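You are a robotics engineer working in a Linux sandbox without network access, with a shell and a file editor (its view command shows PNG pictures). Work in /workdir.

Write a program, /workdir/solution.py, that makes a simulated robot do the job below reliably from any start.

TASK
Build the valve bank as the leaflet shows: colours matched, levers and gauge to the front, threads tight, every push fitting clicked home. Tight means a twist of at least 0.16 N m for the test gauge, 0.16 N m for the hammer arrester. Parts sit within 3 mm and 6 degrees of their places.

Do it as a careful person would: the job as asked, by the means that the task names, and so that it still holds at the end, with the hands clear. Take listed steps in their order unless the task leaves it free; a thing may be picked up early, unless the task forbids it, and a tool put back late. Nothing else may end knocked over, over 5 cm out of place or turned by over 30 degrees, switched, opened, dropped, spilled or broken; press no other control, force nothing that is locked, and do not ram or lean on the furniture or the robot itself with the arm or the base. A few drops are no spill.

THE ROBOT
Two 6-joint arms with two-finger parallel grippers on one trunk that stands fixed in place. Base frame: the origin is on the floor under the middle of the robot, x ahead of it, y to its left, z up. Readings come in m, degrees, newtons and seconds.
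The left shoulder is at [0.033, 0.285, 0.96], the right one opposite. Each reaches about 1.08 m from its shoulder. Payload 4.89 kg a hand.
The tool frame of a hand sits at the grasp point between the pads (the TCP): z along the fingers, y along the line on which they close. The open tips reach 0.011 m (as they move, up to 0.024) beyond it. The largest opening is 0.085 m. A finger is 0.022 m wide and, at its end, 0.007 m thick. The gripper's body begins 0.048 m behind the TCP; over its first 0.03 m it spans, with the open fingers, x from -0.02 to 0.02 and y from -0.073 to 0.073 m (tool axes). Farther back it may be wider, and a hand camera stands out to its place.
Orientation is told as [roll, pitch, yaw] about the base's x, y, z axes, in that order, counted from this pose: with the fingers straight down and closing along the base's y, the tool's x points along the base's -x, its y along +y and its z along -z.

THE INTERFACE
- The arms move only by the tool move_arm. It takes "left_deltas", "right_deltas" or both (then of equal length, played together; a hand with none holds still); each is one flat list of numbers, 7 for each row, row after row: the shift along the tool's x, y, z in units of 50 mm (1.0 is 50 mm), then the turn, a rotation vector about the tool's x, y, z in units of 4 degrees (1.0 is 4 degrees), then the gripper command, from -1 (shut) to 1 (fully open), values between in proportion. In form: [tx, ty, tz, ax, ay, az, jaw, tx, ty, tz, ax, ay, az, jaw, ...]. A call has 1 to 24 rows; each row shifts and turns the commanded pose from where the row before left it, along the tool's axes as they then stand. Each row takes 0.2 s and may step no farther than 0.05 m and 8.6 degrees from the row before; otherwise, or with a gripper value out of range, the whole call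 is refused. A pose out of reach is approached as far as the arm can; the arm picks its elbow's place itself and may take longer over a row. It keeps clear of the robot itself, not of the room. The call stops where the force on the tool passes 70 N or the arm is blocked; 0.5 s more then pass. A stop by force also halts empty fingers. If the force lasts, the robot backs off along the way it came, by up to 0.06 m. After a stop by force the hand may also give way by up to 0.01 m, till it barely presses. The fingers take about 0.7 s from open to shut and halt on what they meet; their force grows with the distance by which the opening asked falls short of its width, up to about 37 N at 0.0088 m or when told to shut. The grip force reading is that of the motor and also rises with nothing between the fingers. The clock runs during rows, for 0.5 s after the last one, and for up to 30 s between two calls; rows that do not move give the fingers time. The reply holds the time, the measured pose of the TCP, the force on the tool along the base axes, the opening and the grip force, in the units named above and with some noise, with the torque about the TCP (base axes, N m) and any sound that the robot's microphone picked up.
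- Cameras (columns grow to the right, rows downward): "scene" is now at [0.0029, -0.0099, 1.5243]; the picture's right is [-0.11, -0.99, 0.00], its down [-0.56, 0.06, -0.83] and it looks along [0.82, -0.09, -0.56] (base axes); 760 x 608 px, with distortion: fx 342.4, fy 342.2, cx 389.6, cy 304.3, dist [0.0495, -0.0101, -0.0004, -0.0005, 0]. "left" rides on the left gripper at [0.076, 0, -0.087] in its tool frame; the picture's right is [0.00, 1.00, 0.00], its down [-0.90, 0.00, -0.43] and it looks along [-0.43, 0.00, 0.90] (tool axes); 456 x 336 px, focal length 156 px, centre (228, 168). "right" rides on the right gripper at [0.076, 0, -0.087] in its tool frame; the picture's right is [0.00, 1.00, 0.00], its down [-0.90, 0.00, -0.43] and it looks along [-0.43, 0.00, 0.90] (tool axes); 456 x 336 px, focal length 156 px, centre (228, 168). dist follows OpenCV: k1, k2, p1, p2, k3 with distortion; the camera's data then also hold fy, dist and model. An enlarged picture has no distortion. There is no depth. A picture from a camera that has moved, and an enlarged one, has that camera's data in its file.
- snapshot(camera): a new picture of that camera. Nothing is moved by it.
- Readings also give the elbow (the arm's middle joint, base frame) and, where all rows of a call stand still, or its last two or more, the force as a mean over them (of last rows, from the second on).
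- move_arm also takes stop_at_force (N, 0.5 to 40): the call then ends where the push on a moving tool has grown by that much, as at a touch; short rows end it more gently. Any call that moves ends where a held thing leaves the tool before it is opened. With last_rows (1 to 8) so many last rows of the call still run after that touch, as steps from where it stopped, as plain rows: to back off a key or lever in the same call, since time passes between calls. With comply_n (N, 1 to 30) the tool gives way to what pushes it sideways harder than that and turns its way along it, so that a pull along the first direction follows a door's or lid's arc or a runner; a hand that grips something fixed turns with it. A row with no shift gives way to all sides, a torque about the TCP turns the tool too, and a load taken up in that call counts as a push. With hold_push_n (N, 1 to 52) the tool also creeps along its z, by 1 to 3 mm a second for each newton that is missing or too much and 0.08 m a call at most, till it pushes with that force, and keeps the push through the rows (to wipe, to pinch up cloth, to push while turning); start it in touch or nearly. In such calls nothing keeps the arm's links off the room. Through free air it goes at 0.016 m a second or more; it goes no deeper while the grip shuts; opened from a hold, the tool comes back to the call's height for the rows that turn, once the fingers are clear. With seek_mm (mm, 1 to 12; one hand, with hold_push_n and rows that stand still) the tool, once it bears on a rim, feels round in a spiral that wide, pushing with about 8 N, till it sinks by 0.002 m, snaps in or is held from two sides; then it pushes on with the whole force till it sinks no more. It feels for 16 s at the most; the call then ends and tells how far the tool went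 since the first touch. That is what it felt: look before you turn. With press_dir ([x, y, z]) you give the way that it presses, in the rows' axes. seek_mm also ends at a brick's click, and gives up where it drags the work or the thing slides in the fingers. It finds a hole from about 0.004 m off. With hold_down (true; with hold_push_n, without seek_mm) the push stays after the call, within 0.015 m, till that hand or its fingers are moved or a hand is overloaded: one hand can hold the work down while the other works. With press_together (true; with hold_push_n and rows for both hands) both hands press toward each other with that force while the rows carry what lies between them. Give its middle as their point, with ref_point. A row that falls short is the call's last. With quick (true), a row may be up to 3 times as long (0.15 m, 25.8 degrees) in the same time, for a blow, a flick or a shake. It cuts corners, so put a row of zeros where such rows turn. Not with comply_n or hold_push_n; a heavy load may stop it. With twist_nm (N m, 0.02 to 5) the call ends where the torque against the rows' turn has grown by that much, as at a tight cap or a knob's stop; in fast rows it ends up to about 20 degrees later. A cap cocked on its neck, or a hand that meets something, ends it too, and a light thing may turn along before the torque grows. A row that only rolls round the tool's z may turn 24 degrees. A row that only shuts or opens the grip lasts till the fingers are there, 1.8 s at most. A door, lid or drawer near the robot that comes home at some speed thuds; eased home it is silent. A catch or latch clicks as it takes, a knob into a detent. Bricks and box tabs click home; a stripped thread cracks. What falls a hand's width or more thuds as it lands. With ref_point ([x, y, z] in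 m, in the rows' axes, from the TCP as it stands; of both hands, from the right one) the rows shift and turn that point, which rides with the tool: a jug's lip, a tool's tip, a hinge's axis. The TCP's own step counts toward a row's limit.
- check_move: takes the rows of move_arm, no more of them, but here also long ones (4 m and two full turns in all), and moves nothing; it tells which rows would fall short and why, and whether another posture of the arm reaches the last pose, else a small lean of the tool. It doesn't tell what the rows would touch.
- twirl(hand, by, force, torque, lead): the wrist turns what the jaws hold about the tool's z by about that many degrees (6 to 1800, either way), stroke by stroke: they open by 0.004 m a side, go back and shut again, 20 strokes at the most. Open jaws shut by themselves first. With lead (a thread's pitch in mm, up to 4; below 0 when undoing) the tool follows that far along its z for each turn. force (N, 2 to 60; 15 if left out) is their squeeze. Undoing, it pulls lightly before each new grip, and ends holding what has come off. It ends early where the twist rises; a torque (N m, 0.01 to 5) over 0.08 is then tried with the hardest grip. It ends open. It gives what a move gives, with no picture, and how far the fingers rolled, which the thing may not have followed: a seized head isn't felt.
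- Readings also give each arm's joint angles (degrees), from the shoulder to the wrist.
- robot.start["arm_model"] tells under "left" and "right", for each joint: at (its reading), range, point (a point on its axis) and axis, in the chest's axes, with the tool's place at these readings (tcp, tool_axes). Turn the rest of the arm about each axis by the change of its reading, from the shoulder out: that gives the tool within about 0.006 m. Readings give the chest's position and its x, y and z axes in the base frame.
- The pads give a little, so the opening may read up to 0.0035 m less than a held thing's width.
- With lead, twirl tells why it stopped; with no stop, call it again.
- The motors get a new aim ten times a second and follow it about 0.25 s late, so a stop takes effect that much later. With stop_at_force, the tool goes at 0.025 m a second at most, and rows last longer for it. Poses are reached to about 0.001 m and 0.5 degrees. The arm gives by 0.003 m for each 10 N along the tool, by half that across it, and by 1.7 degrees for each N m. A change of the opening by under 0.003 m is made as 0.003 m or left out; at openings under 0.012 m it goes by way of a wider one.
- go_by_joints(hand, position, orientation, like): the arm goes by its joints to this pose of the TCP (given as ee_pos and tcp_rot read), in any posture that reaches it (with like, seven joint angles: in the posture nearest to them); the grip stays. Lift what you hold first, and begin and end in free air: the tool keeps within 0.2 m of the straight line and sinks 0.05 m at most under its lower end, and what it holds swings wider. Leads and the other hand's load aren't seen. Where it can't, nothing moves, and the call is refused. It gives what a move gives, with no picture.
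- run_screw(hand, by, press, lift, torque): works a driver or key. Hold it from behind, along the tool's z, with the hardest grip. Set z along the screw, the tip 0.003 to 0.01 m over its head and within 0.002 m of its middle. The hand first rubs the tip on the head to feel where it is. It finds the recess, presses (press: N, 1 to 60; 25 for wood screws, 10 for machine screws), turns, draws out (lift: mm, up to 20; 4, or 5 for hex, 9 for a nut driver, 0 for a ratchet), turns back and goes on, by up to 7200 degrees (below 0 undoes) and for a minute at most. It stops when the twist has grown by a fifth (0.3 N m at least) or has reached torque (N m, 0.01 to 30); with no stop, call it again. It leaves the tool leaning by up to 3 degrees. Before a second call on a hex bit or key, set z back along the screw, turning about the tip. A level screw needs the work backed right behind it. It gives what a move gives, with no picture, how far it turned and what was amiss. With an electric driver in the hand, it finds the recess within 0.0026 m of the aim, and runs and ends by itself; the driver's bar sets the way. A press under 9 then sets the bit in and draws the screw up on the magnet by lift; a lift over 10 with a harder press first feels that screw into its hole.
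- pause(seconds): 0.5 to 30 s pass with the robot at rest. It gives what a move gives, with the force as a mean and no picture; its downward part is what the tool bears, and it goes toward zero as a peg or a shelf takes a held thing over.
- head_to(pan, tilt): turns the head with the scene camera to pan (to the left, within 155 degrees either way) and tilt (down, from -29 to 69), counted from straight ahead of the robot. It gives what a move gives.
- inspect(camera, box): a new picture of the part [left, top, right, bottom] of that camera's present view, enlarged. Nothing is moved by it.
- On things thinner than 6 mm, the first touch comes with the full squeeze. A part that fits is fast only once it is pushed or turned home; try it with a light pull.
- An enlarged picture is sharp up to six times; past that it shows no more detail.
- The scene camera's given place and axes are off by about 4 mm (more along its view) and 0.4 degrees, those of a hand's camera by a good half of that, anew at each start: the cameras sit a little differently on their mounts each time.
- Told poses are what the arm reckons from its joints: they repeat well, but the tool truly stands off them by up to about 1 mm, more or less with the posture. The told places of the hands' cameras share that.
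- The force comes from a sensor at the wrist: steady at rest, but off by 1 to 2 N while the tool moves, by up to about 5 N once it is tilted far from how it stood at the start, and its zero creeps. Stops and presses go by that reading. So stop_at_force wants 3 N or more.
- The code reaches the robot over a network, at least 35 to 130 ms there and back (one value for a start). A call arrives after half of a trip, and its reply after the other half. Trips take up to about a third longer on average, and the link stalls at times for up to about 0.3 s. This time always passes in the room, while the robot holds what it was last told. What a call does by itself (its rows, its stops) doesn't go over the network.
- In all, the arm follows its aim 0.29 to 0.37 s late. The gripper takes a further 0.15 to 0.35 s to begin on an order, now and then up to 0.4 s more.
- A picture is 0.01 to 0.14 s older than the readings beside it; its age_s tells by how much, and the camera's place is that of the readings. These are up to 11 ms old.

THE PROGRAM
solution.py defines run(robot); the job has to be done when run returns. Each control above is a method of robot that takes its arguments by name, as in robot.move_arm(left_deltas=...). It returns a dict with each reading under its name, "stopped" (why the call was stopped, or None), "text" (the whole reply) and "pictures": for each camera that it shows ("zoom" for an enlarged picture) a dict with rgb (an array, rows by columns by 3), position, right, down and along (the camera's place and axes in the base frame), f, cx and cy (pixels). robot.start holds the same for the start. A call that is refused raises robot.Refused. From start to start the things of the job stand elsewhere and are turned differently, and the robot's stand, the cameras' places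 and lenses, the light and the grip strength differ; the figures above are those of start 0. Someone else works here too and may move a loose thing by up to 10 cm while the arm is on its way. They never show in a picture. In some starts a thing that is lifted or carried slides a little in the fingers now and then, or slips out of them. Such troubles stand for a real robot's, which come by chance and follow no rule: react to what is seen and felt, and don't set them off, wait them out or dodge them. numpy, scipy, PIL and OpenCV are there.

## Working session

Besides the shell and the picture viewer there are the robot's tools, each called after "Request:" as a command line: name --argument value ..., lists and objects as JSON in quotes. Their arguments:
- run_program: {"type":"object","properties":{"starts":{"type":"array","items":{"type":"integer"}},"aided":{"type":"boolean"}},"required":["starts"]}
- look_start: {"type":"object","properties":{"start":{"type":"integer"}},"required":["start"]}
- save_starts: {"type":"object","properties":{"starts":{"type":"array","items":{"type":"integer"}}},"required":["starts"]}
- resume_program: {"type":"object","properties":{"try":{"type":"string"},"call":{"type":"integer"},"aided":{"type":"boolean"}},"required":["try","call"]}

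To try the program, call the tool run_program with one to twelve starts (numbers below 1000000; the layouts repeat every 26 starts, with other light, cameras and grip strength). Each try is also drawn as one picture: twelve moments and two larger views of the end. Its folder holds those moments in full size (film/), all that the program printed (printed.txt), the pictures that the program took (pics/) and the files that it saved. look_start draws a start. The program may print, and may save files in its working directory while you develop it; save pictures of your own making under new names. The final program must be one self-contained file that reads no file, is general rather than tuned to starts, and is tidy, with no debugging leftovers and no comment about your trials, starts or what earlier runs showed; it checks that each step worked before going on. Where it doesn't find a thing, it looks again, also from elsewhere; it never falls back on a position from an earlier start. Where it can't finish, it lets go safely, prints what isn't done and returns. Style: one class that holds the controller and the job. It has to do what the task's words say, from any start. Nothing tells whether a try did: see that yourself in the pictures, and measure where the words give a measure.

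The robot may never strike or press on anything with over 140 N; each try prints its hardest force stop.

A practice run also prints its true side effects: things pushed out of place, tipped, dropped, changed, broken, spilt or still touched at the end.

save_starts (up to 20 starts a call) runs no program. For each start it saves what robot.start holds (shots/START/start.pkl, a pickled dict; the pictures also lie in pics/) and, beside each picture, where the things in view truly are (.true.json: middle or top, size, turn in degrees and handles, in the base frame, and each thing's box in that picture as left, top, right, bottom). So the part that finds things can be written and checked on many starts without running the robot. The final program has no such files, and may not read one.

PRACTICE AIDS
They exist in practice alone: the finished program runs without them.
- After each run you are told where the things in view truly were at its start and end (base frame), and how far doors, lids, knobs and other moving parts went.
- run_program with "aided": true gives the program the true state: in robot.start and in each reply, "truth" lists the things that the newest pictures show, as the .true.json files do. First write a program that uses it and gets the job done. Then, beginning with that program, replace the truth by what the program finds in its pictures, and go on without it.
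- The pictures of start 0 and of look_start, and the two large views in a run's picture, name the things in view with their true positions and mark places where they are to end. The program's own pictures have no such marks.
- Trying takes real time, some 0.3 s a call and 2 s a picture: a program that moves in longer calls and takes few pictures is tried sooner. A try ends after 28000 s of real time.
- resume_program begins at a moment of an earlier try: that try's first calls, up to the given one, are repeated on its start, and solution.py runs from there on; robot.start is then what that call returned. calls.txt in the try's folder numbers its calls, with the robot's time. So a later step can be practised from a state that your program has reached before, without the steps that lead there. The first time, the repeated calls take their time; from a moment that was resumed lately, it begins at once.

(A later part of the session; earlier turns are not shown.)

View /workdir/pics/m.png

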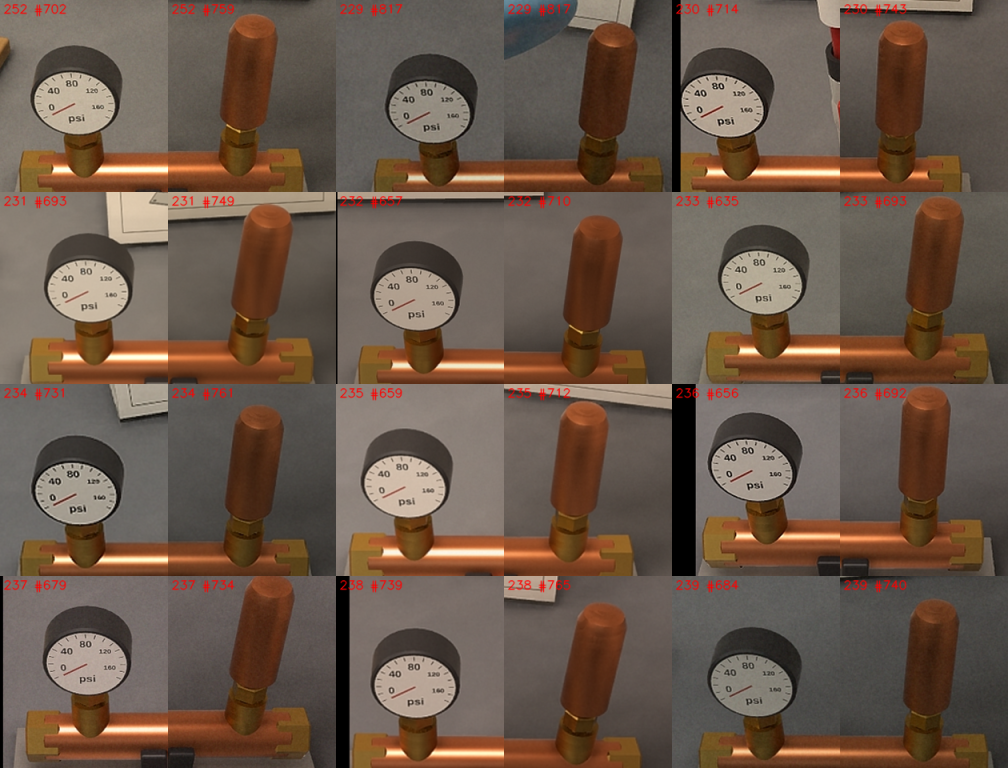

